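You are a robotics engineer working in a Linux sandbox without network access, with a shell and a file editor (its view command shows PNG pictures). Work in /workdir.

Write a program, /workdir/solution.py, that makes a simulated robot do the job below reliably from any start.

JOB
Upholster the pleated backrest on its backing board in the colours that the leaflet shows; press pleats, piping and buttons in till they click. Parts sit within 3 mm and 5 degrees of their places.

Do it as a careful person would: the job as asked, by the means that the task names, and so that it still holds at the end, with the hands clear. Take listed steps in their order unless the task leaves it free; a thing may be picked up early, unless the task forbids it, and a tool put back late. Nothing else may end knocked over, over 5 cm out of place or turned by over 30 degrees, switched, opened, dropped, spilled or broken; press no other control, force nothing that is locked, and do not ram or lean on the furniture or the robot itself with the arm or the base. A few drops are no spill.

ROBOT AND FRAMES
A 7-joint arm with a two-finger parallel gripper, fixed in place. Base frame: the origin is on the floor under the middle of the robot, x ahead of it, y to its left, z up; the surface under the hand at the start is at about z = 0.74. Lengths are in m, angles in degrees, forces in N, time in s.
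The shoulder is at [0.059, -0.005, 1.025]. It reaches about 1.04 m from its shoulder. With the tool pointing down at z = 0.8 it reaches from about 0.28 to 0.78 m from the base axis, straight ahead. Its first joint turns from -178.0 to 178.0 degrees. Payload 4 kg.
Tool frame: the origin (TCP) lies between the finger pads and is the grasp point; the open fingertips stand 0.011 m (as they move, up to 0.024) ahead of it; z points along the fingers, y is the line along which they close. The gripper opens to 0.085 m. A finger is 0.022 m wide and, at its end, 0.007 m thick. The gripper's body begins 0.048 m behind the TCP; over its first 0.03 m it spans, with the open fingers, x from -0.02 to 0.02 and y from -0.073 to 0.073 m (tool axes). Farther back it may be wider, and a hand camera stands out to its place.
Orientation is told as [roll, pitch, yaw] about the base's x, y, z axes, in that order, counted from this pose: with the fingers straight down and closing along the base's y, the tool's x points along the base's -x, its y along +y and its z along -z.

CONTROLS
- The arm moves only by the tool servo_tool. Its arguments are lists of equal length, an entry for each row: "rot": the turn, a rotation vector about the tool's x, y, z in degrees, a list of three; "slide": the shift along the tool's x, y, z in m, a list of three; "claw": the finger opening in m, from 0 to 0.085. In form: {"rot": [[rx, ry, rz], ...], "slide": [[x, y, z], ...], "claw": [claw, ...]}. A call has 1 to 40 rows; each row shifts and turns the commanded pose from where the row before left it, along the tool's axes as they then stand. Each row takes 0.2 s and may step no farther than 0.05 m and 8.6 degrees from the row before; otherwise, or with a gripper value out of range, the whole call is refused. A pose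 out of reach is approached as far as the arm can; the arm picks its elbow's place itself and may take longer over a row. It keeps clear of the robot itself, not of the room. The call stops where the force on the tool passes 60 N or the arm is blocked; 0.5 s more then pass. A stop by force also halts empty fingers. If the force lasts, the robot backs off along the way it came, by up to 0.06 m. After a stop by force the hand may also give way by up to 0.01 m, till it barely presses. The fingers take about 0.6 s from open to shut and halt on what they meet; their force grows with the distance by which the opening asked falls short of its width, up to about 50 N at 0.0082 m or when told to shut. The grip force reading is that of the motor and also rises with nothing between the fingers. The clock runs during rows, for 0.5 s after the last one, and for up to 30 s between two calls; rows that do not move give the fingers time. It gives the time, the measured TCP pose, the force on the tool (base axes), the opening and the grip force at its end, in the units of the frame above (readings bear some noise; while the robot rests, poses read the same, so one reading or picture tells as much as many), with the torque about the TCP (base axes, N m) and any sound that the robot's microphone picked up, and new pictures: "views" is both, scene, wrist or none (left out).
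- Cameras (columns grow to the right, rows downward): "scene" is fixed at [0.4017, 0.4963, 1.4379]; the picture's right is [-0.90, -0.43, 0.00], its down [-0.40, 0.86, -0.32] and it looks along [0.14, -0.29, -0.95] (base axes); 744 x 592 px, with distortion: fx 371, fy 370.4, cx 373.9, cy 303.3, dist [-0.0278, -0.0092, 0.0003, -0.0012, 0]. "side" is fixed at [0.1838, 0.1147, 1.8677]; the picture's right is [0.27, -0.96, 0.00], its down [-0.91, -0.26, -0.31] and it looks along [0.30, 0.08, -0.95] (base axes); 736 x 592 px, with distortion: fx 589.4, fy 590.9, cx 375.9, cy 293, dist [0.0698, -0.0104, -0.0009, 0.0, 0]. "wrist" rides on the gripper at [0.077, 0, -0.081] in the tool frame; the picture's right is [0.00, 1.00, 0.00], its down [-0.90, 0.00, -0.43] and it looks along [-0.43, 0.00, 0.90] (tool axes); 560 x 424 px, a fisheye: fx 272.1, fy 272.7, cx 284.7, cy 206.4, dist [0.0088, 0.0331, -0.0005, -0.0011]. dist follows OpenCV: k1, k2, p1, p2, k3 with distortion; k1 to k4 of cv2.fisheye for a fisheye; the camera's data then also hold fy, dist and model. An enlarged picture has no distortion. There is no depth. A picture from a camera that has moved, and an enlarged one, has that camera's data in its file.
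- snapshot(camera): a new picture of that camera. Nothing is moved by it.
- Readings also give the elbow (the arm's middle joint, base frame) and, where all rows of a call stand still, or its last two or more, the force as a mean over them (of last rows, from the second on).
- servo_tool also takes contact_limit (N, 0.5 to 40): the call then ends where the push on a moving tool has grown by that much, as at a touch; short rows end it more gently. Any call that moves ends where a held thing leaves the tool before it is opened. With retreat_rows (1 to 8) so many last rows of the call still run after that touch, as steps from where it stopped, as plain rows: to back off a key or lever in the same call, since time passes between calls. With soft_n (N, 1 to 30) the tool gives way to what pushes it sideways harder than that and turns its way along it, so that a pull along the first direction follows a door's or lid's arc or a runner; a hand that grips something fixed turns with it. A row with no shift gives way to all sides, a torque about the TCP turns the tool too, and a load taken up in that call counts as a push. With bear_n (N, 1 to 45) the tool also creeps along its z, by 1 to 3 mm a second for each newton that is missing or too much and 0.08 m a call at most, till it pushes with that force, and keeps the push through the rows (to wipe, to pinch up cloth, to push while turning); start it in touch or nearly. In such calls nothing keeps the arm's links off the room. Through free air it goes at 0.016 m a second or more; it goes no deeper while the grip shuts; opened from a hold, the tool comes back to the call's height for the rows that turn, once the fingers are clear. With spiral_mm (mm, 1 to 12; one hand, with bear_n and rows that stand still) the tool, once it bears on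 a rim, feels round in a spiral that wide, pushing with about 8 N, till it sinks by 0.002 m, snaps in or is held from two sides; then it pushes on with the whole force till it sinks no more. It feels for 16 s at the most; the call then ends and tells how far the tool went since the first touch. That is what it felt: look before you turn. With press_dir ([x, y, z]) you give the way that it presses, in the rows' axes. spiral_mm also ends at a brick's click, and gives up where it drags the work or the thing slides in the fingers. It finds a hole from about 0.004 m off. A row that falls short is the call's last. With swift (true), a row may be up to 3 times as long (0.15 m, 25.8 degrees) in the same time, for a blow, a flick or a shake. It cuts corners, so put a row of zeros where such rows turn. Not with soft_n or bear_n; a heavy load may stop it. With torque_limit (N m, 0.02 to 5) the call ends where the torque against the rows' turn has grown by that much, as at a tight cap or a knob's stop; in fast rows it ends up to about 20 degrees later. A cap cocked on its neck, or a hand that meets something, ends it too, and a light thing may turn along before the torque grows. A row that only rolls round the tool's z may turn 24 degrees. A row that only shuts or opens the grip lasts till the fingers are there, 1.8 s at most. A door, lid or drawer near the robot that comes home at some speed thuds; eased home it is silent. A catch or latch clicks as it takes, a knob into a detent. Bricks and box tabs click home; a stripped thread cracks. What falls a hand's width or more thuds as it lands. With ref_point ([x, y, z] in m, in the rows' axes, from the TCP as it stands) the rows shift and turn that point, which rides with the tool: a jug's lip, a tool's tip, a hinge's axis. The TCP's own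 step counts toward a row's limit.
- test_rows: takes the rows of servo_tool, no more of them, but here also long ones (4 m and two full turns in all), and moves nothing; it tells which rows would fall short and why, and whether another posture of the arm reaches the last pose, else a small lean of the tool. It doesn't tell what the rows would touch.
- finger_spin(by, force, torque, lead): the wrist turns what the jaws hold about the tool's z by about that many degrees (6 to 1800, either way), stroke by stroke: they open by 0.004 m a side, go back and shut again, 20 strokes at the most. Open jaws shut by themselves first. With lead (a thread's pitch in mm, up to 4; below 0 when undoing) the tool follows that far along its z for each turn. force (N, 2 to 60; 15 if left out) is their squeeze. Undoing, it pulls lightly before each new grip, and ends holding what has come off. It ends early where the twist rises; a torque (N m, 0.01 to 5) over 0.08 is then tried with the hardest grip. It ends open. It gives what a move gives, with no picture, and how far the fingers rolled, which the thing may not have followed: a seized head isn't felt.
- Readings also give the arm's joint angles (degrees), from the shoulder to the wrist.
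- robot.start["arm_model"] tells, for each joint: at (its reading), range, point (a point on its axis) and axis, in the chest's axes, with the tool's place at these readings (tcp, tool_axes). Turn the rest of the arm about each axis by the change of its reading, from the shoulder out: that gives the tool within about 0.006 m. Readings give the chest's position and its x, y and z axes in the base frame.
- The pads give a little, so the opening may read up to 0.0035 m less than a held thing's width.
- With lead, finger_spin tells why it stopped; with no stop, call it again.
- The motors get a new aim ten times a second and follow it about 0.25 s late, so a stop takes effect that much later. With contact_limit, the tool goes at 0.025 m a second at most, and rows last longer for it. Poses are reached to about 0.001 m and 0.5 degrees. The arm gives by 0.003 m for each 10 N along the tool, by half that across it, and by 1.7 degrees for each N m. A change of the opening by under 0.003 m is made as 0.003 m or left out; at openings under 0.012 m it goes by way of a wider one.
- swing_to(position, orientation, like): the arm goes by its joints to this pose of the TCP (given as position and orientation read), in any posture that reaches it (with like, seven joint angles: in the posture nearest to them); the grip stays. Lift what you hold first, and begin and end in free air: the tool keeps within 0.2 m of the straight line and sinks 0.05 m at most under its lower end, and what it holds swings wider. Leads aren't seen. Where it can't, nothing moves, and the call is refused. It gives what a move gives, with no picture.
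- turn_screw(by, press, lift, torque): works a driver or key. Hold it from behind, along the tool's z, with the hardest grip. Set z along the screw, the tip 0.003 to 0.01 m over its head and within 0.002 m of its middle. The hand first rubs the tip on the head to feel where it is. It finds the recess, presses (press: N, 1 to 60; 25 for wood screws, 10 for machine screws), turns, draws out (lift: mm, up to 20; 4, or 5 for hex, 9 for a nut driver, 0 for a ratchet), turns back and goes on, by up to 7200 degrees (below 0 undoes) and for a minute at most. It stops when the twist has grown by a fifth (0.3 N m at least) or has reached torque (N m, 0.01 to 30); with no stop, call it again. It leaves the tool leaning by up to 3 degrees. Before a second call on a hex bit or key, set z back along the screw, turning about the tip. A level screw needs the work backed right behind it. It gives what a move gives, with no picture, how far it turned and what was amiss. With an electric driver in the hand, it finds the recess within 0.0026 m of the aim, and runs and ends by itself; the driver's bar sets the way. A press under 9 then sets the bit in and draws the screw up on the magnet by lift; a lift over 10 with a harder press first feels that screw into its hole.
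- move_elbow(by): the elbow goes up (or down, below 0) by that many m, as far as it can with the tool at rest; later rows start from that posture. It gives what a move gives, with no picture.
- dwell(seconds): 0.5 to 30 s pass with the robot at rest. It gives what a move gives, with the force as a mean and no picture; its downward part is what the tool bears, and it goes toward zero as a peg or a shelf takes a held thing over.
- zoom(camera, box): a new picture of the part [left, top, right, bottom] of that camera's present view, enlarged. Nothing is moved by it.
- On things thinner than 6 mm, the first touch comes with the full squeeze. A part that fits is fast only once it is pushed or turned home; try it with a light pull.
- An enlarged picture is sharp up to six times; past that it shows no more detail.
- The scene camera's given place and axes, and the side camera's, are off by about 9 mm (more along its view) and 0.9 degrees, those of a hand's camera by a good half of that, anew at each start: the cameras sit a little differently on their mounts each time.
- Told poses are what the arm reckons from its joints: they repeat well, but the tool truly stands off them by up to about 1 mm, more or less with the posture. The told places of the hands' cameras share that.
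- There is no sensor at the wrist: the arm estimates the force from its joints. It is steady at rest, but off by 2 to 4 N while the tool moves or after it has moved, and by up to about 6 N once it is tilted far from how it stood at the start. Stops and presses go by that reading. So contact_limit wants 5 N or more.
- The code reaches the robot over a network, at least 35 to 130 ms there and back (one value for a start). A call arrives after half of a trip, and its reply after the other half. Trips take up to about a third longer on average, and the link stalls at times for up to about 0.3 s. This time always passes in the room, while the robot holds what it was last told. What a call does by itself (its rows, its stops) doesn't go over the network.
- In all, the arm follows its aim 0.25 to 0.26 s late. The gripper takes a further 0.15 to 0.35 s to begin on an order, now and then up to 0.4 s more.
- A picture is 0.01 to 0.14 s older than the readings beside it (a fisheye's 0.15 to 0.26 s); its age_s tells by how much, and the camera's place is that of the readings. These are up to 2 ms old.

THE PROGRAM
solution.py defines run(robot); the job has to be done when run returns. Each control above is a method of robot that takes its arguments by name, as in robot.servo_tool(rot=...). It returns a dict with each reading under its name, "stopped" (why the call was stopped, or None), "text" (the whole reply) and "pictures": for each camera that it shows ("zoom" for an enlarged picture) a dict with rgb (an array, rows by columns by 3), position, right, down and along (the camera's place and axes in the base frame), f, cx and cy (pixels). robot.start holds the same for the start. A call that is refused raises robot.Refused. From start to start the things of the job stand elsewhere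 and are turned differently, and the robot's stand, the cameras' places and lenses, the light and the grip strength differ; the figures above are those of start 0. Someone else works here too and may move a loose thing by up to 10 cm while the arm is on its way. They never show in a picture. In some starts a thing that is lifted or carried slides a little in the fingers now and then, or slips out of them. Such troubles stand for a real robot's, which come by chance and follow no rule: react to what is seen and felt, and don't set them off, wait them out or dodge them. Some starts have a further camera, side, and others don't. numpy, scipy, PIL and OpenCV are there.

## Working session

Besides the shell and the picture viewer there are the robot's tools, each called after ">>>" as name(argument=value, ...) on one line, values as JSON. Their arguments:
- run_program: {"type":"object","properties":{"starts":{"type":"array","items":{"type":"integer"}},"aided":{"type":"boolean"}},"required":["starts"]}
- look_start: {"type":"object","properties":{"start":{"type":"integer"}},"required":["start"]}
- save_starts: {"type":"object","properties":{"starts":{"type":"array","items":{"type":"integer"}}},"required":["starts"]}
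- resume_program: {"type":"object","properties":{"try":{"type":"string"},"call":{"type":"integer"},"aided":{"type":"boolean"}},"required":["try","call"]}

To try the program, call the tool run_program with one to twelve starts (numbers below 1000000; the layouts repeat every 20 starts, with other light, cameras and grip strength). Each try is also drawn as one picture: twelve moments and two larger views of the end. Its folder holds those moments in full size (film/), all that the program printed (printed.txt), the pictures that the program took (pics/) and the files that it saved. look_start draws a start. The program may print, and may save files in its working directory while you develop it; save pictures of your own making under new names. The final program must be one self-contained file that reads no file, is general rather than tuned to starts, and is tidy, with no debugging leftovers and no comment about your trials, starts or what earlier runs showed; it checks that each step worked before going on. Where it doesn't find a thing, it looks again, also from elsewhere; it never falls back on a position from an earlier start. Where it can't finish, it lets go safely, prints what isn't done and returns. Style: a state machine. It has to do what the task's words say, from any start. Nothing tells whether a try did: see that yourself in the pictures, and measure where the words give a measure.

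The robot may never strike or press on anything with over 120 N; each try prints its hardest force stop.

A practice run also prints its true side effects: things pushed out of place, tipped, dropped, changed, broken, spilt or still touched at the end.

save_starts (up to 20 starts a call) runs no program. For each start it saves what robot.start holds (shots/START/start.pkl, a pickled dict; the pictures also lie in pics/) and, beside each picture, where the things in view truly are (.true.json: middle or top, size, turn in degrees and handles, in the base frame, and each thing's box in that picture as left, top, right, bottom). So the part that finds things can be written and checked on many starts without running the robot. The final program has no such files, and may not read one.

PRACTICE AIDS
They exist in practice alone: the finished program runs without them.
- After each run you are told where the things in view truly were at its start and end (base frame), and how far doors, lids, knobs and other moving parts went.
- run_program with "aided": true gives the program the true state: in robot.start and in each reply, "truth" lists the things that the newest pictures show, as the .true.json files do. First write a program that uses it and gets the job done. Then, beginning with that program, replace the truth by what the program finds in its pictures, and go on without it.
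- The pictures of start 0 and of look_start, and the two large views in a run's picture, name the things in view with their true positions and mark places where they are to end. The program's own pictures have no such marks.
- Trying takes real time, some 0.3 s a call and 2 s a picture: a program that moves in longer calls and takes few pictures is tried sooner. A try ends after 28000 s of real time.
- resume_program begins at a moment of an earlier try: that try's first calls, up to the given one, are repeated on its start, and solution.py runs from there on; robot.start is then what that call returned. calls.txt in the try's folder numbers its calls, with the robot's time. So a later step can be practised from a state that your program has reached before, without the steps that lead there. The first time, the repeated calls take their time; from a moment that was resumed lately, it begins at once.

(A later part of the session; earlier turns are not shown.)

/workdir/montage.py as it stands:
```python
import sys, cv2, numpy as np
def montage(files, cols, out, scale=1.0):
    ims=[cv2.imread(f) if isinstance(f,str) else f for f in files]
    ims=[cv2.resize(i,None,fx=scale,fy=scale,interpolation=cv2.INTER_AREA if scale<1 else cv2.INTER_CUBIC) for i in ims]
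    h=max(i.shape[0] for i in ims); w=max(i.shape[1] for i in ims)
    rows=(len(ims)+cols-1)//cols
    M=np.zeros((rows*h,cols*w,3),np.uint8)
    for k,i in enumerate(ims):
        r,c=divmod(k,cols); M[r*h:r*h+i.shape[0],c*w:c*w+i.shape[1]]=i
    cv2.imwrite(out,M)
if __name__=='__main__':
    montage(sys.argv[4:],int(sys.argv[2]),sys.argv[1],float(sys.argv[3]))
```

```bash
cd /workdir && cat src/c_view.py src/d_board.py
```

```text
# ---------------------------------------------------------------------------------------------
# Pictures
# ---------------------------------------------------------------------------------------------

CAMERA_ON_TOOL = frame_from([0.077, 0, -0.081], Y, [-0.43, 0, 0.903])


class View:
    """One picture with its camera; for the hand camera also the tool's pose and the finger gap."""

    def __init__(self, picture, tool=None, gap=None):
        self.rgb = np.asarray(picture["rgb"], np.float32)
        self.told = pose(picture["position"], np.column_stack([picture[k] for k in ("right", "down", "along")]))
        self.focal = np.array([picture["f"], picture.get("fy", picture["f"])])
        self.centre = np.array([picture["cx"], picture["cy"]])
        self.lens = np.r_[picture.get("dist", []), np.zeros(5)][:5]
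        self.fisheye = picture.get("model") == "fisheye"
        self.tool, self.gap, self.camera = tool, gap, self.told
        self.layers = {}

    def remount(self, mount):
        """Corrects the hand camera's place by its mounting error, a pose in the tool's frame."""
        self.camera = self.tool @ mount @ inverse(self.tool) @ self.told

    def project(self, points):
        """Pixel (column, row) of each point; far outside the picture for points that it cannot show."""
        seen = (np.asarray(points, float) - self.camera[:3, 3]) @ self.camera[:3, :3]
        k, off = self.lens, np.hypot(seen[..., 0], seen[..., 1]) + 1e-12
        angle = np.arctan2(off, seen[..., 2])
        if self.fisheye:
            a2 = angle ** 2
            radius = angle * (1 + a2 * (k[0] + a2 * (k[1] + a2 * (k[2] + a2 * k[3]))))
        else:
            radius = np.tan(np.minimum(angle, 1.0))
            radius = radius * (1 + k[0] * radius ** 2 + k[1] * radius ** 4)
        pixels = seen[..., :2] * (radius / off)[..., None] * self.focal + self.centre
        return np.where((angle < (1.15 if self.fisheye else 1.0))[..., None], pixels, -1e4)

    def sample(self, layer, points, outside=0.0):
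        """The values of a per-pixel layer where these points (rows x columns x 3) are seen."""
        pixels = self.project(points).astype(np.float32)
        return cv2.remap(layer, pixels, None, cv2.INTER_LINEAR, borderValue=[outside] * 4)

    def shows(self, points, border=2):
        pixels = self.project(points)
        return np.all((pixels > border) & (pixels < np.array(self.rgb.shape[1::-1]) - border), -1)

    def cover(self, clouds, grow):
        """A layer that is 1 wherever one of these convex clouds of points is seen, grown by some pixels."""
        layer = np.zeros(self.rgb.shape[:2], np.uint8)
        for cloud in clouds:
            pixels = self.project(cloud)
            pixels = pixels[np.abs(pixels).max(1) < 5000]
            if len(pixels) > 2:
                cv2.fillConvexPoly(layer, cv2.convexHull(pixels.round().astype(np.int32)), 1)
        return np.float32(cv2.dilate(layer, disc(grow)))

    def classify(self, table):
        """Makes a layer for each colour, from the table's chroma, and one for what the hand leaves in sight."""
        rgb = cv2.GaussianBlur(self.rgb, (0, 0), 0.7)
        red, blue = np.moveaxis(np.float32(chroma(rgb) - table), -1, 0)
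        light, lit = rgb[..., 1], ramp(rgb.max(-1), 18, 32)
        green = ramp(np.hypot(red, blue), 0.14, 0.08) * lit
        wood = ramp(red, 0.2, 0.32) * ramp(blue, 0, -0.08) * ramp(red, 0.95, 0.75) * lit
        known = light[green + wood > 0.8]
        level = np.percentile(known, 60) if len(known) > 0.02 * light.size else 130
        plain = np.maximum(ramp(np.hypot(red - 0.22, blue - 0.1), 0.16, 0.08), ramp(rgb.min(-1), 215, 240))
        hand = self.cover([apply(self.tool, piece) for piece in finger_pieces(self.gap)], self.focal[0] / 90)
        self.layers = {
            "green": green, "wood": wood,
            "white": plain * ramp(light / level, 0.55, 0.95),
            "grey": plain * ramp(light / level, 0.25, 0.45) * ramp(light / level, 1.45, 1.25),
            "blue": ramp(blue, 0.22, 0.42) * ramp(red, -0.45, -0.25) * lit,
            "teal": ramp(red, -0.12, -0.42) * ramp(blue, 0, 0.1) * lit,
            "red": ramp(red, 0.5, 0.85) * ramp(blue, -0.2, -0.05) * lit,
            "sight": (1 - hand) * np.float32(ndimage.maximum_filter(self.rgb.max(-1), 5) > 6)}


def ramp(values, zero, one):
    return np.clip((values - zero) / (one - zero), 0, 1)


def disc(radius):
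    return cv2.getStructuringElement(cv2.MORPH_ELLIPSE, (2 * int(radius) + 1,) * 2)


def plane(frame, xs, ys, z=0.0):
    """A raster of points in the frame's plane at height z."""
    return apply(frame, grid(xs, ys, [z])[:, :, 0])


def chroma(rgb):
    """The logarithms of red over green and blue over green, which shade leaves much as they are."""
    logs = np.log(rgb + 5)
    return logs[..., ::2] - logs[..., 1:2]


def commonest(colours, red_range, blue_range):
    """The commonest chroma within these ranges, or None if there is hardly any."""
    counts, reds, blues = np.histogram2d(*colours.T, bins=40, range=[red_range, blue_range])
    if counts.sum() < 0.01 * len(colours) + 1:
        return None
    i, j = np.unravel_index(ndimage.gaussian_filter(counts, 1.5).argmax(), counts.shape)
    near = np.linalg.norm(colours - [reds[i], blues[j]], axis=1) < 0.06
    return np.median(colours[near], 0)


def table_chroma(views):
    pixels = np.concatenate([cv2.blur(view.rgb, (3, 3))[::3, ::3].reshape(-1, 3) for view in views])
    return commonest(chroma(pixels[pixels[:, 1] > 60]), (-0.45, -0.1), (-0.3, 0.03))


# ---------------------------------------------------------------------------------------------
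# The backing board.  Its frame lies on its face: x away from the robot, y along its long sides.
# ---------------------------------------------------------------------------------------------

TABLE_Z, BOARD_Z = 0.740, 0.752
BOARD_HALF = np.array([0.128, 0.160])
BOARD_HOLES = np.array([[x, y, 0] for x in (-0.098, 0.098) for y in (-0.1, 0, 0.1)])


def spot_board(views):
    """The board's rough frame, as a wooden rectangle on the green top, or None."""
    cell = 0.006
    xs, ys = np.arange(-0.3, 1.1, cell), np.arange(-1.0, 1.0, cell)
    points = plane(np.eye(4), xs, ys, BOARD_Z)
    wood, green = np.zeros((2, len(xs), len(ys)), np.float32)
    for view in views:
        table = table_chroma([view])
        if table is not None:
            rgb = view.sample(cv2.blur(view.rgb, (3, 3)), points)
            tint, lit = chroma(rgb) - table, rgb[..., 1] > 60
            wood += lit & (tint[..., 0] > 0.28) & (tint[..., 0] < 0.8) & (tint[..., 1] < -0.1)
            green += lit & (np.linalg.norm(tint, axis=-1) < 0.1)
    wood, green = np.minimum(wood, 1), np.minimum(green, 1)
    around = grid(*[np.arange(-42, 43) * cell] * 2)
    best, board = 0.5, None
    for yaw in range(0, 180, 3):
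        beyond = (np.abs(around @ turn(Z, yaw)[:2, :2]) - BOARD_HALF).max(-1)
        face, rim = np.float32(beyond < 0), np.float32((beyond > 0.004) & (beyond < 0.03))
        face, rim = face / face.sum(), rim / rim.sum()
        score = cv2.filter2D(wood, -1, face - rim) + cv2.filter2D(green, -1, 0.6 * rim - 2 * face)
        i, j = np.unravel_index(score.argmax(), score.shape)
        if score[i, j] > best:
            centre = np.array([xs[i], ys[j], BOARD_Z])
            away = turn(Z, yaw)[:3, 0] @ centre > 0
            best, board = score[i, j], shift(centre) @ turn(Z, yaw if away else yaw + 180)
    return board


def dark_spots(view, frame, near, within, radius=0.0035):
    """Round dark holes in the frame's plane, no farther than within from near, the clearest first."""
    cell = 0.00025 if within < 0.02 else 0.0005
    steps = np.arange(-within - 3 * radius, within + 3 * radius, cell)
    points = plane(frame @ shift(near), steps, steps)
    light = view.sample(view.rgb[..., 0], points)
    off = np.linalg.norm(grid(*[np.arange(-int(2.2 * radius / cell), int(2.2 * radius / cell) + 1) * cell] * 2), axis=-1)
    core, ring = np.float32(off < 0.7 * radius), np.float32((off > 1.5 * radius) & (off < 2.1 * radius))
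    inner = cv2.filter2D(light, -1, core / core.sum())
    outer = cv2.erode(cv2.blur(light, (5, 5)), ring.astype(np.uint8))
    contrast = (outer - inner) / (outer + 20)
    peaks = (contrast > 0.25) & (contrast == ndimage.maximum_filter(contrast, len(off)))
    half, spots = len(off) // 2, []
    for i, j in sorted(np.argwhere(peaks), key=lambda peak: -contrast[tuple(peak)]):
        if min(i, j) >= half and max(i, j) < len(steps) - half:
            window = np.s_[i - half:i + half + 1, j - half:j + half + 1]
            darkness = (np.median(light[window][ring > 0]) - light[window]) / (outer[i, j] - inner[i, j])
            weight = np.clip(2.5 * darkness - 0.75, 0, 1) * (off < 1.6 * radius)
            spots.append(np.tensordot(weight, points[window], 2) / weight.sum())
    return spots


def match_holes(view, board, within):
    """The board's holes in this view: the numbers of those found, and their pixels."""
    found = [(number, spot) for number, hole in enumerate(BOARD_HOLES)
             for spot in dark_spots(view, board, hole, within)[:3]]
    holes = BOARD_HOLES[[number for number, _ in found]] @ [1, 1j, 0]
    spots = np.array([apply(inverse(board), spot) @ [1, 1j, 0] for _, spot in found])
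    best = []
    for a, b in itertools.combinations(range(len(found)), 2):
        stretch = (spots[a] - spots[b]) / (holes[a] - holes[b]) if holes[a] != holes[b] else 0
        if abs(stretch - 1) < 5 * within:
            misses = np.abs(spots[a] + stretch * (holes - holes[a]) - spots)
            best = max(best, [found[k] for k in np.flatnonzero(misses < 0.002 + 0.1 * within)], key=len)
    return [number for number, _ in best], view.project(np.reshape([spot for _, spot in best], (-1, 3)))


def calibrate(views, board):
    """Fits the hand camera's mounting error and the board's frame to the holes seen in these views,
    allowing each view the small error of the arm's own reckoning.  None if they do not agree."""
    def place(values):
        mount = CAMERA_ON_TOOL @ nudge(values[:6]) @ inverse(CAMERA_ON_TOOL)
        for view, error in zip(views, values[9:].reshape(-1, 6)):
            view.remount(nudge(error) @ mount)
        return mount, board @ nudge([values[6], values[7], 0, 0, 0, values[8]])

    def misses(values):
        frame = place(values)[1]
        return np.concatenate([(view.project(apply(frame, BOARD_HOLES[numbers])) - pixels).ravel() / 0.3
                               for view, (numbers, pixels) in zip(views, matches)] + [values / spread])

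    spread = np.r_[[0.01] * 3, [0.012] * 3, [1] * 3, ([0.0008] * 3 + [0.002] * 3) * len(views)]
    values = np.zeros(len(spread))
    for within in (0.035, 0.012):
        frame = place(values)[1]
        matches = [match_holes(view, frame, within) for view in views]
        matches = [(numbers, pixels) if len(numbers) > 2 and (within < 0.02 or not view.fisheye) else ([], np.zeros((0, 2)))
                   for view, (numbers, pixels) in zip(views, matches)]
        if sum(len(numbers) > 0 for numbers, _ in matches) < 2:
            return None
        values = least_squares(misses, values, loss="soft_l1", x_scale=np.minimum(spread, 0.01), max_nfev=25).x
    note("calibration", values[:6], "views", np.abs(values[9:].reshape(-1, 6)[:, :3]).max(1), [len(n) for n, _ in matches])  # DEV
    return place(values) if np.median(np.abs(misses(values))) < 2 else None
```

```bash
cd /workdir && cat src/e_things.py src/f_find.py
```

```text
# ---------------------------------------------------------------------------------------------
# The things on the bench.  A part's z axis is its upright as it sits on the board; a long
# part's x axis runs along it; a button's origin is the middle of its head's rim.
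# ---------------------------------------------------------------------------------------------

class Piece:
    """A convex piece of one colour."""

    def __init__(self, colour, points):
        self.colour, self.points = colour, np.reshape(points, (-1, 3))
        self.low, self.high = self.points.min(0), self.points.max(0)


def block(colour, size, centre=(0, 0, 0), rounding=0.0):
    octant = np.array([unit(step) for step in itertools.product(range(5), repeat=3) if sum(step) == 4])
    corner = np.array(size) / 2 - rounding + rounding * (octant if rounding else octant[:1])
    return Piece(colour, [corner * signs + centre for signs in itertools.product((-1, 1), repeat=3)])


def lathe(colour, *rings):
    angles = np.radians(np.arange(0, 360, 12))
    return Piece(colour, [[[radius * np.cos(a), radius * np.sin(a), z] for a in angles] for radius, z in rings])


def shape_of(kind, colour):
    if kind == "pleat":
        return [block(colour, (0.14, 0.046, 0.03), (0, 0, 0.003), 0.011), block(None, (0.136, 0.042, 0.006), (0, 0, -0.015))]
    if kind == "bolster":
        return [block(colour, (0.3, 0.05, 0.034), (0, 0, 0.003), 0.011), block(None, (0.296, 0.046, 0.006), (0, 0, -0.017))]
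    if kind == "strip":
        return [block(colour, (0.134, 0.013, 0.013), (0, 0, 0.01), 0.004), block("grey", (0.134, 0.008, 0.02), (0, 0, -0.0065))]
    if kind == "button":
        return [lathe(colour, (0.011, -0.004), (0.011, 0.003), (0.0085, 0.006), (0.004, 0.0077)),
                lathe("white", (0.003, -0.004), (0.003, -0.049), (0.0015, -0.052))]
    if kind == "holder":
        return [block(colour, (0.124, 0.068, 0.05))]
    if kind == "rack":
        return [block(colour, (0.328, 0.068, 0.006))] + [
            block(None, (0.14, 0.0145, 0.005), (x, y, 0.0055)) for x in (-0.086, 0.086) for y in (-0.022, 0.022)]
    if kind == "leaflet":
        return [Piece(colour, [[x, y, z] for x, z in ((0, 0), (0.17, 0.29), (0.34, 0)) for y in (-0.235, 0.235)])]
    return [block(colour, (*2 * BOARD_HALF, 0.012), (0, 0, -0.006)), block(None, (0.21, 0.27, 0.005), (0, 0, 0.0025))] + [
        block(None, (0.036, 0.022, 0.018), (x, y, -0.003)) for x in (-0.088, 0.088) for y in (-0.165, 0.165)]


class Thing:
    def __init__(self, kind, colour, frame):
        self.kind, self.colour, self.frame = kind, colour, frame
        self.pieces = shape_of(kind, colour)
        self.half = (self.pieces[0].high - self.pieces[0].low) / 2

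    def at(self, frame):
        moved = copy.copy(self)
        moved.frame = frame
        return moved

    def clouds(self):
        return [apply(self.frame, piece.points) for piece in self.pieces]

    def resting_on(self, level):
        return self.at(shift(0, 0, level - min(cloud[:, 2].min() for cloud in self.clouds())) @ self.frame)

    @property
    def centre(self):
        return self.frame[:3, 3]


def outlines(view, thing, count=48):
    """For each coloured piece: its colour, points on its outline in this view, and their outward directions."""
    eye = view.camera[:3, 3]
    screen = inverse(frame_from(eye, view.camera[:3, 0], thing.centre - eye))
    result, front = [], None
    for piece, cloud in zip(thing.pieces, thing.clouds()):
        seen = apply(screen, cloud)
        if piece.colour is None or seen[:, 2].min() < 0.005:
            continue
        flat = np.float32(seen[:, :2] / seen[:, 2:])
        ring = cv2.convexHull(flat, returnPoints=False).ravel()
        ring = np.r_[ring, ring[0]]
        length = np.r_[0, np.cumsum(np.linalg.norm(np.diff(cloud[ring], axis=0), axis=1) ** 0.8)]
        marks = (np.arange(count) + 0.5) / count * length[-1]
        points = np.column_stack([np.interp(marks, length, axis) for axis in cloud[ring].T])
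        along = np.diff(cloud[ring], axis=0)[np.searchsorted(length, marks) - 1]
        outward = np.cross(along, points - eye)
        outward /= np.linalg.norm(outward, axis=1, keepdims=True) + 1e-12
        if front is None:
            front, shown = flat[ring], np.ones(count, bool)
        else:
            seen = apply(screen, points)
            shown = np.array([cv2.pointPolygonTest(front, (float(x / z), float(y / z)), True) * z < -0.001
                              for x, y, z in seen])
        result.append((piece.colour, points[shown], outward[shown]))
    return result


def find_edges(view, thing, reach):
    """Rows of: an outline point, its outward direction, how far out the picture's edge lies, that
    edge's clarity from 0 to 1, and a pixel's size there."""
    rows = [np.zeros((0, 9))]
    for colour, points, outward in outlines(view, thing):
        pixel = np.linalg.norm(points - view.camera[:3, 3], axis=1) / view.focal[0]
        if len(points):
            width = max(0.001, 1.6 * pixel.mean(), reach / 5)
            half = int(np.ceil(3 * reach / width)) + 1
            steps = (np.arange(-half - 3, half + 3) + 0.5) * width / 3
            across = points[:, None] + outward[:, None] * steps[:, None]
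            total = np.pad(np.cumsum(view.sample(view.layers[colour], across), 1), ((0, 0), (1, 0)))
            drop = (2 * total[:, 3:-3] - total[:, :-6] - total[:, 6:]) / 3
            sight = view.sample(view.layers["sight"], across)
            drop *= ndimage.minimum_filter1d(sight, 8, 1)[:, 3:-2] > 0.9
            offsets = np.arange(-half, half + 1) * width / 3
            best = np.argmax((drop * np.exp(-0.7 * (offsets / reach) ** 2))[:, 1:-1], 1) + 1
            before, peak, after = (drop[np.arange(len(best)), best + k] for k in (-1, 0, 1))
            fine = np.clip((after - before) / (2 * np.maximum(2 * peak - before - after, 0.02)), -1, 1)
            found = np.column_stack([points, outward, offsets[best] + fine * width / 3, np.clip(peak, 0, 1), pixel])
            rows.append(found[sight[:, half:half + 6].min(1) > 0.9])
    return np.concatenate(rows)


def support(view, thing):
    """For each outline point in sight, from 0 to 1, how well the picture bears it out."""
    offset, clarity, pixel = find_edges(view, thing, 0.003)[:, 6:].T
    return ramp(clarity, 0.15, 0.5) * ramp(np.abs(offset) / (0.0008 + pixel), 1.6, 0.8)


def fit(views, thing, spread, axes=np.eye(3), reach=0.01):
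    """The thing moved so that its outline lies on the edges in these views.  spread tells how far
    it may plausibly be off, along (mm) and about (degrees) the three given axes."""
    spread = np.r_[np.array(spread[:3]) / 1000, np.radians(spread[3:])]
    anchor, step, fitted = pose(thing.centre, axes), np.zeros(6), thing
    for within in np.maximum(reach * np.array([1, 1, 0.6, 0.35, 0.2, 0.1, 0.1]), 0.002):
        edges = np.concatenate([find_edges(view, fitted, within) for view in views])
        points, outward, (offset, clarity, pixel) = edges[:, :3], edges[:, 3:6], edges[:, 6:].T
        slopes = np.hstack([outward @ axes, np.cross(points - fitted.centre, outward) @ axes])
        change = np.zeros(6)
        for tolerance in (within, within / 2, within / 4):
            weight = clarity ** 2 / (0.0005 + pixel) ** 2 / (1 + ((offset - slopes @ change) / tolerance) ** 2) ** 2
            change = np.linalg.solve(slopes.T * weight @ slopes + np.diag(spread ** -2),
                                     slopes.T * weight @ offset - step / spread ** 2)
        step += change
        fitted = thing.at(anchor @ nudge(step) @ inverse(anchor) @ thing.frame)
    return fitted


# ---------------------------------------------------------------------------------------------
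# Finding things in pictures taken from above
# ---------------------------------------------------------------------------------------------

KIT = [("holder", "wood", 1), ("rack", "wood", 1), ("bolster", "white", 2), ("pleat", "white", 2), ("pleat", "teal", 2),
       ("pleat", "blue", 1), ("strip", "red", 4), ("button", "blue", 6)]
SEEN_AS = {"holder": (0.124, 0.068, 0.048), "rack": (0.324, 0.068, 0.006), "bolster": (0.3, 0.05, 0.028),
           "pleat": (0.14, 0.046, 0.026), "strip": (0.134, 0.013, 0.015), "button": (0.018, 0.016, 0.013)}
BENCH_X, BENCH_Y = (-0.32, 0.36), (-0.75, 0.7)
PLEAT_TOP, HOLDER_TOP, BOLSTER_TOP = 0.788, 0.790, 0.792


def slant(view, point):
    return angle_between(view.camera[:3, 3] - point, Z)


def views_of(views, point, most=3):
    """The views that show this point best."""
    showing = [view for view in views if view.sample(view.layers["sight"], point[None, None])[0, 0] > 0.5
               and slant(view, point) < 50]
    return sorted(showing, key=lambda view: slant(view, point))[:most]


def on_level(view, point, z):
    """Where the line of sight through point meets the height z."""
    eye = view.camera[:3, 3]
    return eye + (point - eye) * (z - eye[2]) / (point[2] - eye[2])


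def patches(view, board, kind, colour, hidden):
    """Places where this view shows a patch of the kind's size and colour: (score, level frame), best first."""
    length, width, height = SEEN_AS[kind]
    cell = 0.002 if width < 0.02 else 0.004
    under = apply(inverse(board), view.camera[:3, 3])
    xs = np.arange(max(BENCH_X[0], under[0] - 0.32), min(BENCH_X[1], under[0] + 0.32), cell)
    ys = np.arange(max(BENCH_Y[0], under[1] - 0.32), min(BENCH_Y[1], under[1] + 0.32), cell)
    points = plane(board, xs, ys, TABLE_Z + height - BOARD_Z)
    sight = view.sample(view.layers["sight"] * (1 - hidden), points)
    fill = view.sample(view.layers[colour], points) * sight
    half = int((length / 2 + 0.02) / cell)
    around = grid(*[np.arange(-half, half + 1) * cell] * 2)
    step = 90 if kind == "button" else 4 if width / length < 0.25 else 7.5
    scores = []
    for yaw in np.arange(0, 180, step):
        beyond = (np.abs(around @ turn(Z, yaw)[:2, :2]) - [length / 2, width / 2])
        core, near = np.float32(beyond.max(-1) < -0.001), beyond.max(-1) < 0.014
        ends, sides = np.float32(near & (beyond[..., 0] > 0.006)), np.float32(near & (beyond[..., 1] > 0.006))
        kernel = core / core.sum() - 0.6 * sides / sides.sum() - 0.3 * ends / ends.sum()
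        scores.append(cv2.filter2D(fill, -1, kernel) + 0.3 * cv2.filter2D(1 - sight, -1, core / core.sum()))
    score, yaws = np.max(scores, 0), np.argmax(scores, 0) * step
    peaks = np.argwhere((score > 0.45) & (score == ndimage.maximum_filter(score, int(max(0.9 * width, 0.014) / cell))))
    found = [(score[i, j], shift(points[i, j]) @ pose(axes=board[:3, :3]) @ turn(Z, yaws[i, j])) for i, j in peaks]
    return sorted(found, key=lambda patch: -patch[0])[:12]


def shank_headings(views, head):
    """The two likeliest headings of a white shank that lies from this head."""
    angles = np.radians(np.arange(0, 360, 4))
    along = np.column_stack([np.cos(angles), np.sin(angles), 0 * angles])
    spokes = head + along[:, None] * np.arange(0.013, 0.048, 0.002)[:, None]
    aside = 0.006 * np.cross(Z, along)[:, None]
    ridge = sum(np.maximum(0, view.sample(view.layers["white"], spokes) - np.minimum(
        *[view.sample(view.layers["white"], spokes + side * aside) for side in (-1, 1)])).mean(1)
        + np.maximum(0, view.sample(view.layers["white"], spokes) - np.maximum(
            *[view.sample(view.layers["white"], spokes + side * aside) for side in (-1, 1)])).mean(1) for view in views)
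    peaks = np.flatnonzero(ridge == ndimage.maximum_filter1d(ridge, 9, mode="wrap"))
    return np.degrees(angles[sorted(peaks, key=lambda k: -ridge[k])[:2]])


def attitudes(kind, views, centre):
    """The ways in which a thing of this kind may rest, as turns from its upright."""
    if kind == "button":
        return [turn(Z, yaw) @ turn(Y, -81) for yaw in shank_headings(views, centre)]
    return [turn(X, roll) for roll in {"strip": (0, 84, -84), "pleat": (0, 90, -90)}.get(kind, (0,))]


def guesses(view, views, kind, colour, patch, floors):
    """The things that a patch may be.  floors(point) lists the heights of what lies under a point."""
    height = SEEN_AS[kind][2]
    levels = {TABLE_Z} | {round(floors(on_level(view, patch[:3, 3], z + height)), 3) for z in (BOARD_Z, PLEAT_TOP)}
    for level in [TABLE_Z] if colour == "wood" else levels:
        centre = on_level(view, patch[:3, 3], level + height)
        for attitude in attitudes(kind, views, centre):
            thing = Thing(kind, colour, shift(centre) @ (np.eye(4) if kind == "button" else pose(axes=patch[:3, :3])) @ attitude)
            thing = thing.resting_on(level)
            seen = thing.clouds()[0].mean(0)
            yield thing.at(shift(on_level(view, centre, seen[2]) - seen) @ thing.frame)
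        if kind == "button" and level > PLEAT_TOP:
            yield Thing(kind, colour, shift(on_level(view, centre, level + 0.005)))


def resting_spread(thing):
    if thing.colour == "wood":
        return 10, 10, 0.1, 0.1, 0.1, 5
    if thing.kind == "button":
        return (6, 6, 2, 1, 1, 1) if thing.frame[2, 2] > 0.9 else (6, 6, 1.5, 7, 7, 10)
    return 10, 10, 1.5, 3, 1, 5


def level_axes(thing):
    return frame_from(thing.centre, thing.frame[:3, 0] + 1e-3 * thing.frame[:3, 2], Z)[:3, :3]


def refit(views, thing, reach=0.008):
    return fit(views, thing, resting_spread(thing), level_axes(thing), reach)


def evidence(views, thing):
    """How many outline points speak for the thing, less those against it; and the share in its best view."""
    marks = [support(view, thing) for view in views]
    return sum((mark - 0.35).sum() for mark in marks), max((mark.sum() / max(len(mark), 30) for mark in marks), default=0)


def own_share(view, thing, others):
    """How much of the thing's main piece shows its colour in this view and is not one of the others."""
    area = view.cover(thing.clouds()[:1], 0) * view.layers["sight"]
    free = 1 - view.cover([other.clouds()[0] for other in others], 0)
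    return (area * free * view.layers[thing.colour]).sum() / (area.sum() + 20)


def find_things(views, board, kind, colour, known, floors):
    """The things of this kind and colour that the views show besides the known ones, clearest first."""
    same = [thing for thing in known if thing.colour == colour or thing.kind == "leaflet"]
    candidates = []
    for view in views:
        hidden = view.cover([thing.clouds()[0] for thing in same], 1)
        candidates += [(score - slant(view, patch[:3, 3]) / 100, view, patch)
                       for score, patch in patches(view, board, kind, colour, hidden)]
    found = []
    for _, view, patch in sorted(candidates, key=lambda candidate: -candidate[0]):
        taken = view.cover([thing.clouds()[0] for thing in same + [thing for share, thing in found if share > 0.7]], 1)
        showing = views_of(views, patch[:3, 3])
        if not showing or slant(view, patch[:3, 3]) > 45 or view.sample(taken, patch[None, None, :3, 3])[0, 0] > 0.5:
            continue
        fitted = [refit(showing, guess) for guess in guesses(view, showing, kind, colour, patch, floors)]
        (_, share), thing = max(((evidence(showing, thing), thing) for thing in fitted), key=lambda pair: pair[0])
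        if share > 0.42:
            found.append((share, thing))
    things = []
    for share, thing in sorted(found, key=lambda pair: -pair[0]):
        shares = [own_share(view, thing, things + same) for view in views_of(views, thing.centre)]
        if max(shares, default=0) > 0.55:
            thing.share = share  # DEV
            things.append(thing)
    return things
```

```bash
cd /workdir && cat build.py dev.py devtools.py x_survey.py t10.py t6.py
```

```text
import sys,glob,re
# build.py final | dev [upto] [extra.py]
mode=sys.argv[1]; upto=sys.argv[2] if len(sys.argv)>2 else 'z'
code=''.join(open(f).read() for f in sorted(glob.glob('src/*.py')) if f.split('/')[-1][0]<=upto)
if mode=='final':
    code=''.join(l for l in code.splitlines(True) if not l.rstrip().endswith('# DEV')).rstrip()+'\n'
else:
    code+=open('devtools.py').read()
    for f in sys.argv[3:]: code+=open(f).read()
open('solution.py','w').write(code); compile(code,'solution.py','exec'); print(len(code.splitlines()),'lines')
import glob, pickle, json, numpy as np
def load(upto='z'):
    code=''.join(open(f).read() for f in sorted(glob.glob('/workdir/src/*.py')) if f.split('/')[-1][0]<=upto)
    return code
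def env(upto='z'):
    g={'trace':lambda *a,**k:None,'note':lambda *a,**k:None,'keep':lambda *a,**k:None}
    open('/tmp/_all.py','w').write(load(upto)); exec(compile(load(upto),'/tmp/_all.py','exec'),g); return g
def survey(i): return pickle.load(open(glob.glob(f'/workdir/runs/01[45]_start{i}/k001_survey.pkl')[0],'rb'))
def truth(i):
    T={}
    for c in ('scene','side','wrist'):
        for t in json.load(open(f'/workdir/shots/{i}/pics/000_{c}.true.json'))['things']: T[(t['name'],tuple(t['centre']))]=t
    return list(T.values())
def views(g,i,tags=("cal","survey","board")):
    m,b=pickle.load(open('/workdir/v/cal.pkl','rb'))[i]
    S=survey(i)['shots']; V=[g['View'](p,t,0.085) for tag,p,t in S if tag in tags]
    table=g['table_chroma']([g['View'](p) for tag,p,t in S if tag=='survey'])
    for v in V: v.remount(m); v.classify(table)
    return V,b
def draw(g,v,things,scale=1,box=None,hand=False):
    import cv2
    im=np.ascontiguousarray(np.clip(v.rgb[...,::-1],0,255).astype(np.uint8))
    if hand: im[v.layers['sight']<.5]=im[v.layers['sight']<.5]//2+np.uint8([60,0,60])
    im=cv2.resize(im,None,fx=scale,fy=scale,interpolation=cv2.INTER_CUBIC)
    for t in things:
        for c,p,o in g['outlines'](v,t,90):
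            for x in v.project(p): cv2.circle(im,tuple(int(round(((k+.5)*scale-.5)*4)) for k in x),3,(0,255,255),-1,cv2.LINE_AA,2)
    if box is not None: im=im[int(box[1]*scale):int(box[3]*scale),int(box[0]*scale):int(box[2]*scale)]
    return im

import pickle as _pk, os as _os
_LOG=[]; _N=[0]
def _w(s):
    with open('log.txt','a') as f: f.write(s+'\n')
def trace(arm,o):
    t=[l for l in o['text'].split('\n') if not l.startswith(('clock','position','orient','wrist_f','ft_t','finger_g','gripper_f','joint','elbow','chest'))]
    _w(f"   > t{o['clock']} {o['position']} {o['orientation']} F{o['wrist_force']} gap {o['finger_gap']} q{[round(x) for x in o['joint angles']]} {' | '.join(t)[:160]}")
def note(*a):
    with np.printoptions(precision=4,suppress=True,linewidth=200): _w(' '.join(str(x) for x in a))
def keep(name,thing):
    _N[0]+=1
    with open(f'k{_N[0]:03d}_{name}.pkl','wb') as f: _pk.dump(thing,f)

def gaze_pose(target, distance, direction, camera_side):
    axes = frame_from(np.zeros(3), camera_side, direction) @ turn(Y, 12.5)
    return shift(target - distance * unit(direction)) @ axes @ shift(-CAMERA_ON_TOOL[:3, 3])

def run(robot):
    arm=Arm(robot); pics=robot.start['pictures']; eye=View(pics['wrist'])
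    board=spot_board([View(p) for p in pics.values()])
    shots=[]; moves=[]
    def travel(goal):
        opts=[]
        for lw in (0,1):
            path=sweep(arm.tool,goal,[],lw); q=arm.model.track(path,arm.joints)
            if q is not None: opts.append((max(arm.model.strain(j) for j in q)+0.02*len(path),lw,path,q))
        if not opts: print('no path'); return False
        _,lw,path,q=min(opts,key=lambda o:o[0]); q0=arm.joints; arm.run(path,rest=2); moves.append((q0,path,arm.joints))
        note('travel',lw,len(path),np.degrees(q[-1]).round(),'miss',round(arm.miss(goal),4))
        if arm.miss(goal)>0.005: print('miss',arm.miss(goal))
        return True
    def zoom(target,ang,tag):
        eye.camera=arm.tool@CAMERA_ON_TOOL; c=eye.project(target); h=np.radians(ang)*272
        box=[int(max(0,c[0]-h)),int(max(0,c[1]-h)),int(min(560,c[0]+h)),int(min(424,c[1]+h))]
        shots.append((tag,robot.zoom(camera='wrist',box=box)['pictures']['zoom'],arm.tool))
    def snap(tag): shots.append((tag,robot.snapshot(camera='wrist')['pictures']['wrist'],arm.tool))
    B=board[:3,:3]; c=board[:3,3]
    sides=[-1,1] if (arm.tool[:3,0]@B[:,1])<0 else [1,-1]
    def cal(side,lean,dist=0.27):
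        d=B@side; travel(gaze_pose(c,dist,-Z*np.cos(np.radians(lean))+d*np.sin(np.radians(lean)),d)); zoom(c,29,'cal')
    def survey(s,order):
        for cam,t in (((.05,.43,.33),(0.03,.42)),((-.07,.27,.33),(-0.02,.3)))[::order]:
            T=apply(board,[t[0],s*t[1],0]); C=apply(board,[cam[0],s*cam[1],cam[2]])
            for k in range(12):
                g=gaze_pose(T,np.linalg.norm(T-C),T-C,B[:,0]); q=arm.model.posture(g)
                if q is not None and arm.model.strain(q)<0.8: break
                C=C-0.025*unit((C-arm.model.shoulder)*[1,1,0])
            if travel(g): snap('survey')
    s=sides[0]
    def leaf(): zoom(apply(board,[0.19,-0.07,0.05]),24,'leaflet')
    cal(s*Y,-12.5); snap('board'); leaf(); survey(s,1); cal(X,-12.5,0.24); survey(-s,-1); cal(-s*Y,-12.5); snap('board'); leaf()
    r=calibrate([View(p,t) for tag,p,t in shots if tag=='cal'],board)
    keep('survey',dict(shots=shots,moves=moves,board=board,start=robot.start))
    if not r: print('no calibration')
import dev,pickle,sys,time
globals().update(dev.env('f'))
np.set_printoptions(precision=1,suppress=True,linewidth=170)
from montage import montage
ALL={}
for i in map(int,sys.argv[1:]):
    V,b=dev.views(globals(),i,['survey','board']); T=dev.truth(i); t0=time.time()
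    known=[Thing('board','wood',b),Thing('leaflet',None,b@shift(.153,0,-.012))]
    def floors(p):
        z=TABLE_Z
        for t in known:
            if t.colour=='wood':
                q=apply(inverse(t.frame),p)
                if np.all(np.abs(q[:2])<t.half[:2]+.002): z=t.clouds()[0][:,2].max()
        return z
    out=''; X_=[]
    for kind,col,n in KIT:
        F=find_things(V,b,kind,col,known,floors); known+=F[:n]
        X_+=[f'F{kind[:2]}{apply(inverse(b),t.centre)*100}'.replace(' ',',') for t in F[n:n+1] if t.share>.56]
        out+=f" {kind[:2]}{col[0]}:"+','.join(f'{t.share:.1f}'[1:] if t.share<.95 else '1' for t in F[:n])+('!%d'%len(F) if len(F)<n else '')+('+%.2f'%F[n].share if len(F)>n else '')
    err=[]+X_
    for t in T:
        c=[k for k in known if k.kind in t['name'].replace('piping','')]
        cen=lambda k: apply(k.frame,[0,0,-.022]) if k.kind=='button' else k.centre
        k=min(c,key=lambda k:np.linalg.norm(cen(k)-t['centre'])); e=(cen(k)-t['centre'])*1000; dt=angle_between(k.frame[:3,2],Z)-t['tilt']
        if np.linalg.norm(e)>4 or abs(dt)>10: err.append(f"{k.kind}{e}tilt{t['tilt']}{dt:+.0f}")
    print(i,f'{time.time()-t0:.0f}s',out,*err)
    ALL[i]=[(k.kind,k.colour,k.frame) for k in known]
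    if len(sys.argv)==2: montage([dev.draw(globals(),v,known,1.6,(40,0,520,330),True) for v in V if v.camera[2,3]>1.03],2,'v/w.png')
if len(sys.argv)>10: pickle.dump(ALL,open('v/things.pkl','wb'))
import dev,pickle
globals().update(dev.env('d'))
C=[]
for i in range(20):
    d=dev.survey(i); V=[View(p,t) for tag,p,t in d['shots'] if tag!='leaflet']
    C.append(calibrate(V,d['board'])); print(i,(C[-1][1][:2,3]*1000).round(1),round(heading(C[-1][1][:3,0]),2),end='; ')
pickle.dump(C,open('v/cal.pkl','wb'))
```

```bash
cd /workdir && export OMP_NUM_THREADS=1; (python3 t10.py $(seq 0 9) > /tmp/a.txt 2>&1 &) ; python3 t10.py $(seq 10 19) > /tmp/b.txt 2>&1; sleep 5; cat /tmp/a.txt /tmp/b.txt
```

```text
0 12s  how:1 raw:.6 bow:1,1+0.51 plw:1,1+0.63 plt:1,1 plb:1 str:1,1,.9,.8 bub:1,1,1,1,.9,.7+0.45 Fpl[,16.4,-14.,,,,1.1] button[-1.5  1.1  4. ]tilt72+9 strip[-2.7  1.  -3.2]tilt98-14
1 11s  how:1 raw:.8 bow:1,.9+0.43 plw:.9,.8+0.69 plt:1,1 plb:1 str:1,1,1,1 bub:1,1,1,1,.9,.4 Fpl[17.1,14.4,,0.6] button[82.6 18.2  0.8]tilt81+0
2 9s  how:1 raw:1 bow:1,1+0.46 plw:1,.9+0.62 plt:1,1 plb:1 str:1,1,1,.9 bub:1,1,1,.9,.8!5 Fpl[16.5,14.7,,1.1] button[-12.4  82.    0.4]tilt80+2 strip[-0.8 -2.  -5. ]tilt0+0
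3 9s  how:1 raw:.8 bow:1,1+0.46 plw:1,1+0.71 plt:1,1 plb:1 str:1,1,.9,.9 bub:1,1,1,1,.9,.7+0.49 Fpl[,17.4,-14.7,,,1.1]
4 9s  how:1 raw:.8 bow:1,1+0.49 plw:1,.6+0.57 plt:1,1 plb:1 str:1,1,1,.9 bub:1,1,1,1,.8,.5 Fpl[,22.2,-72.2,,,0.6]
5 9s  how:1 raw:1 bow:1,1+0.50 plw:1,1 plt:1,1 plb:1 str:1,1,.9,.9 bub:1,1,1,1,1,.8+0.56
6 9s  how:1 raw:.7 bow:1,.9+0.64 plw:1,.9+0.64 plt:1,1 plb:1 str:1,1,1,.9 bub:1,1,1,1,.8,.8 Fbo[-19.7,,20.7,,,0.8] Fpl[,16.5,-14.,,,,1.1]
7 9s  how:1+0.47 raw:.7 bow:1,1+0.47 plw:1,.9+0.63 plt:1,1 plb:1 str:1,.9,.9,.9 bub:1,1,1,.9,.9,.9+0.44 Fpl[17.3,14.9,,1.1]
8 9s  how:1+0.56 raw:.9 bow:1,1+0.53 plw:1,1+0.73 plt:1,1 plb:1 str:1,.9,.9,.8 bub:1,1,1,1,.9,.9+0.46 Fho[,,3.8,-40.7,,,1.3] Fpl[17.1,14.4,,0.6] strip[ 2.5  0.7 -3.2]tilt96-12
9 9s  how:1 raw:.8 bow:1,1+0.60 plw:1,1+0.44 plt:1,1 plb:1 str:1,1,.9,.9 bub:1,1,1,1,1,.5 Fbo[-23.8,-44.5,,,0.8] button[200.9  21.4  -0.3]tilt80+0
10 14s  how:1 raw:1 bow:1,1+0.45 plw:1,1+0.67 plt:1,1 plb:1 str:.9,.8,.8,.8 bub:1,1,1,1,.9,.7 Fpl[,17.1,-13.,,,,1.1] button[ 4.2 -4.4  6.1]tilt67+14 strip[ 3.7  1.7 -0.6]tilt82+2
11 10s  how:1+0.46 raw:1 bow:1,1+0.59 plw:1,1+0.66 plt:1,1 plb:1 str:1,1,.9,.8 bub:1,1,1,1,.9,.4 Fbo[-7.5,51.2,,0.8] Fpl[,17.,,-14.,,,,1.1] button[63.8 83.4 -0. ]tilt80+1
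12 9s  how:1+0.51 raw:.8 bow:1,1+0.49 plw:1,.9+0.59 plt:1,1 plb:1 str:1,.9,.9,.8 bub:1,1,1,.9,.8,.5 Fpl[15.6,50.9,,0.6] button[-18.4  22.3   0.9]tilt81-0 strip[-2.1  0.6 -5.1]tilt0+1
13 9s  how:1+0.45 raw:.7 bow:1,1+0.45 plw:.8,.6+0.56 plt:1,1 plb:1 str:1,1,1,1 bub:1,1,1,1,.6,.5 Fpl[-17.3,,16.,,,,0.6] pleat[132.5 101.9   0.2]tilt0+0 button[ 86.9 -73.4   1.4]tilt81+2
14 8s  how:1+0.52 raw:.8 bow:1,.9 plw:1,1+0.74 plt:1,1 plb:1 str:1,1,.9,.9 bub:1,1,1,.9,.9,.5+0.48 Fpl[,17.,,-13.9,,,1.1] button[ -2.8 -11.3   5.3]tilt69+12
15 9s  how:1+0.48 raw:1 bow:1,1+0.51 plw:1,.6+0.64 plt:1,1 plb:1 str:1,1,.9,.7 bub:1,1,1,1,1,1+0.48 Fpl[17.3,14.5,,0.6] pleat[ 86.3 142.4   0.4]tilt0+0 button[2.6 2.8 1.9]tilt81+3 strip[-0.7 -0.8 -2.4]tilt72+12
16 9s  how:.9 raw:.7 bow:1,1 plw:1,1+0.56 plt:1,1 plb:1 str:1,1,.9,.9 bub:1,1,.9,.8,.8,.4 button[ -7.6 -52.3  25.3]tilt81-81 strip[ 0.7  0.1 -5. ]tilt0+1
17 9s  how:1 raw:.7 bow:1,1+0.52 plw:1,1+0.56 plt:1,1 plb:1 str:1,1,1,1 bub:1,1,1,.9,.9,.9+0.45
18 9s  how:1 raw:.8 bow:1,1+0.53 plw:1,1+0.61 plt:1,1 plb:1 str:1,1,1,.9 bub:1,1,1,1,.9,.5+0.51 Fpl[14.8,51.,,,0.6]
19 10s  how:1+0.48 raw:.8 bow:1,1+0.50 plw:1,1+0.53 plt:1,1 plb:1 str:1,1,.9,.9 bub:1,1,1,1,.9,.5+0.44 button[-23.3  25.2   0.3]tilt81-1
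```

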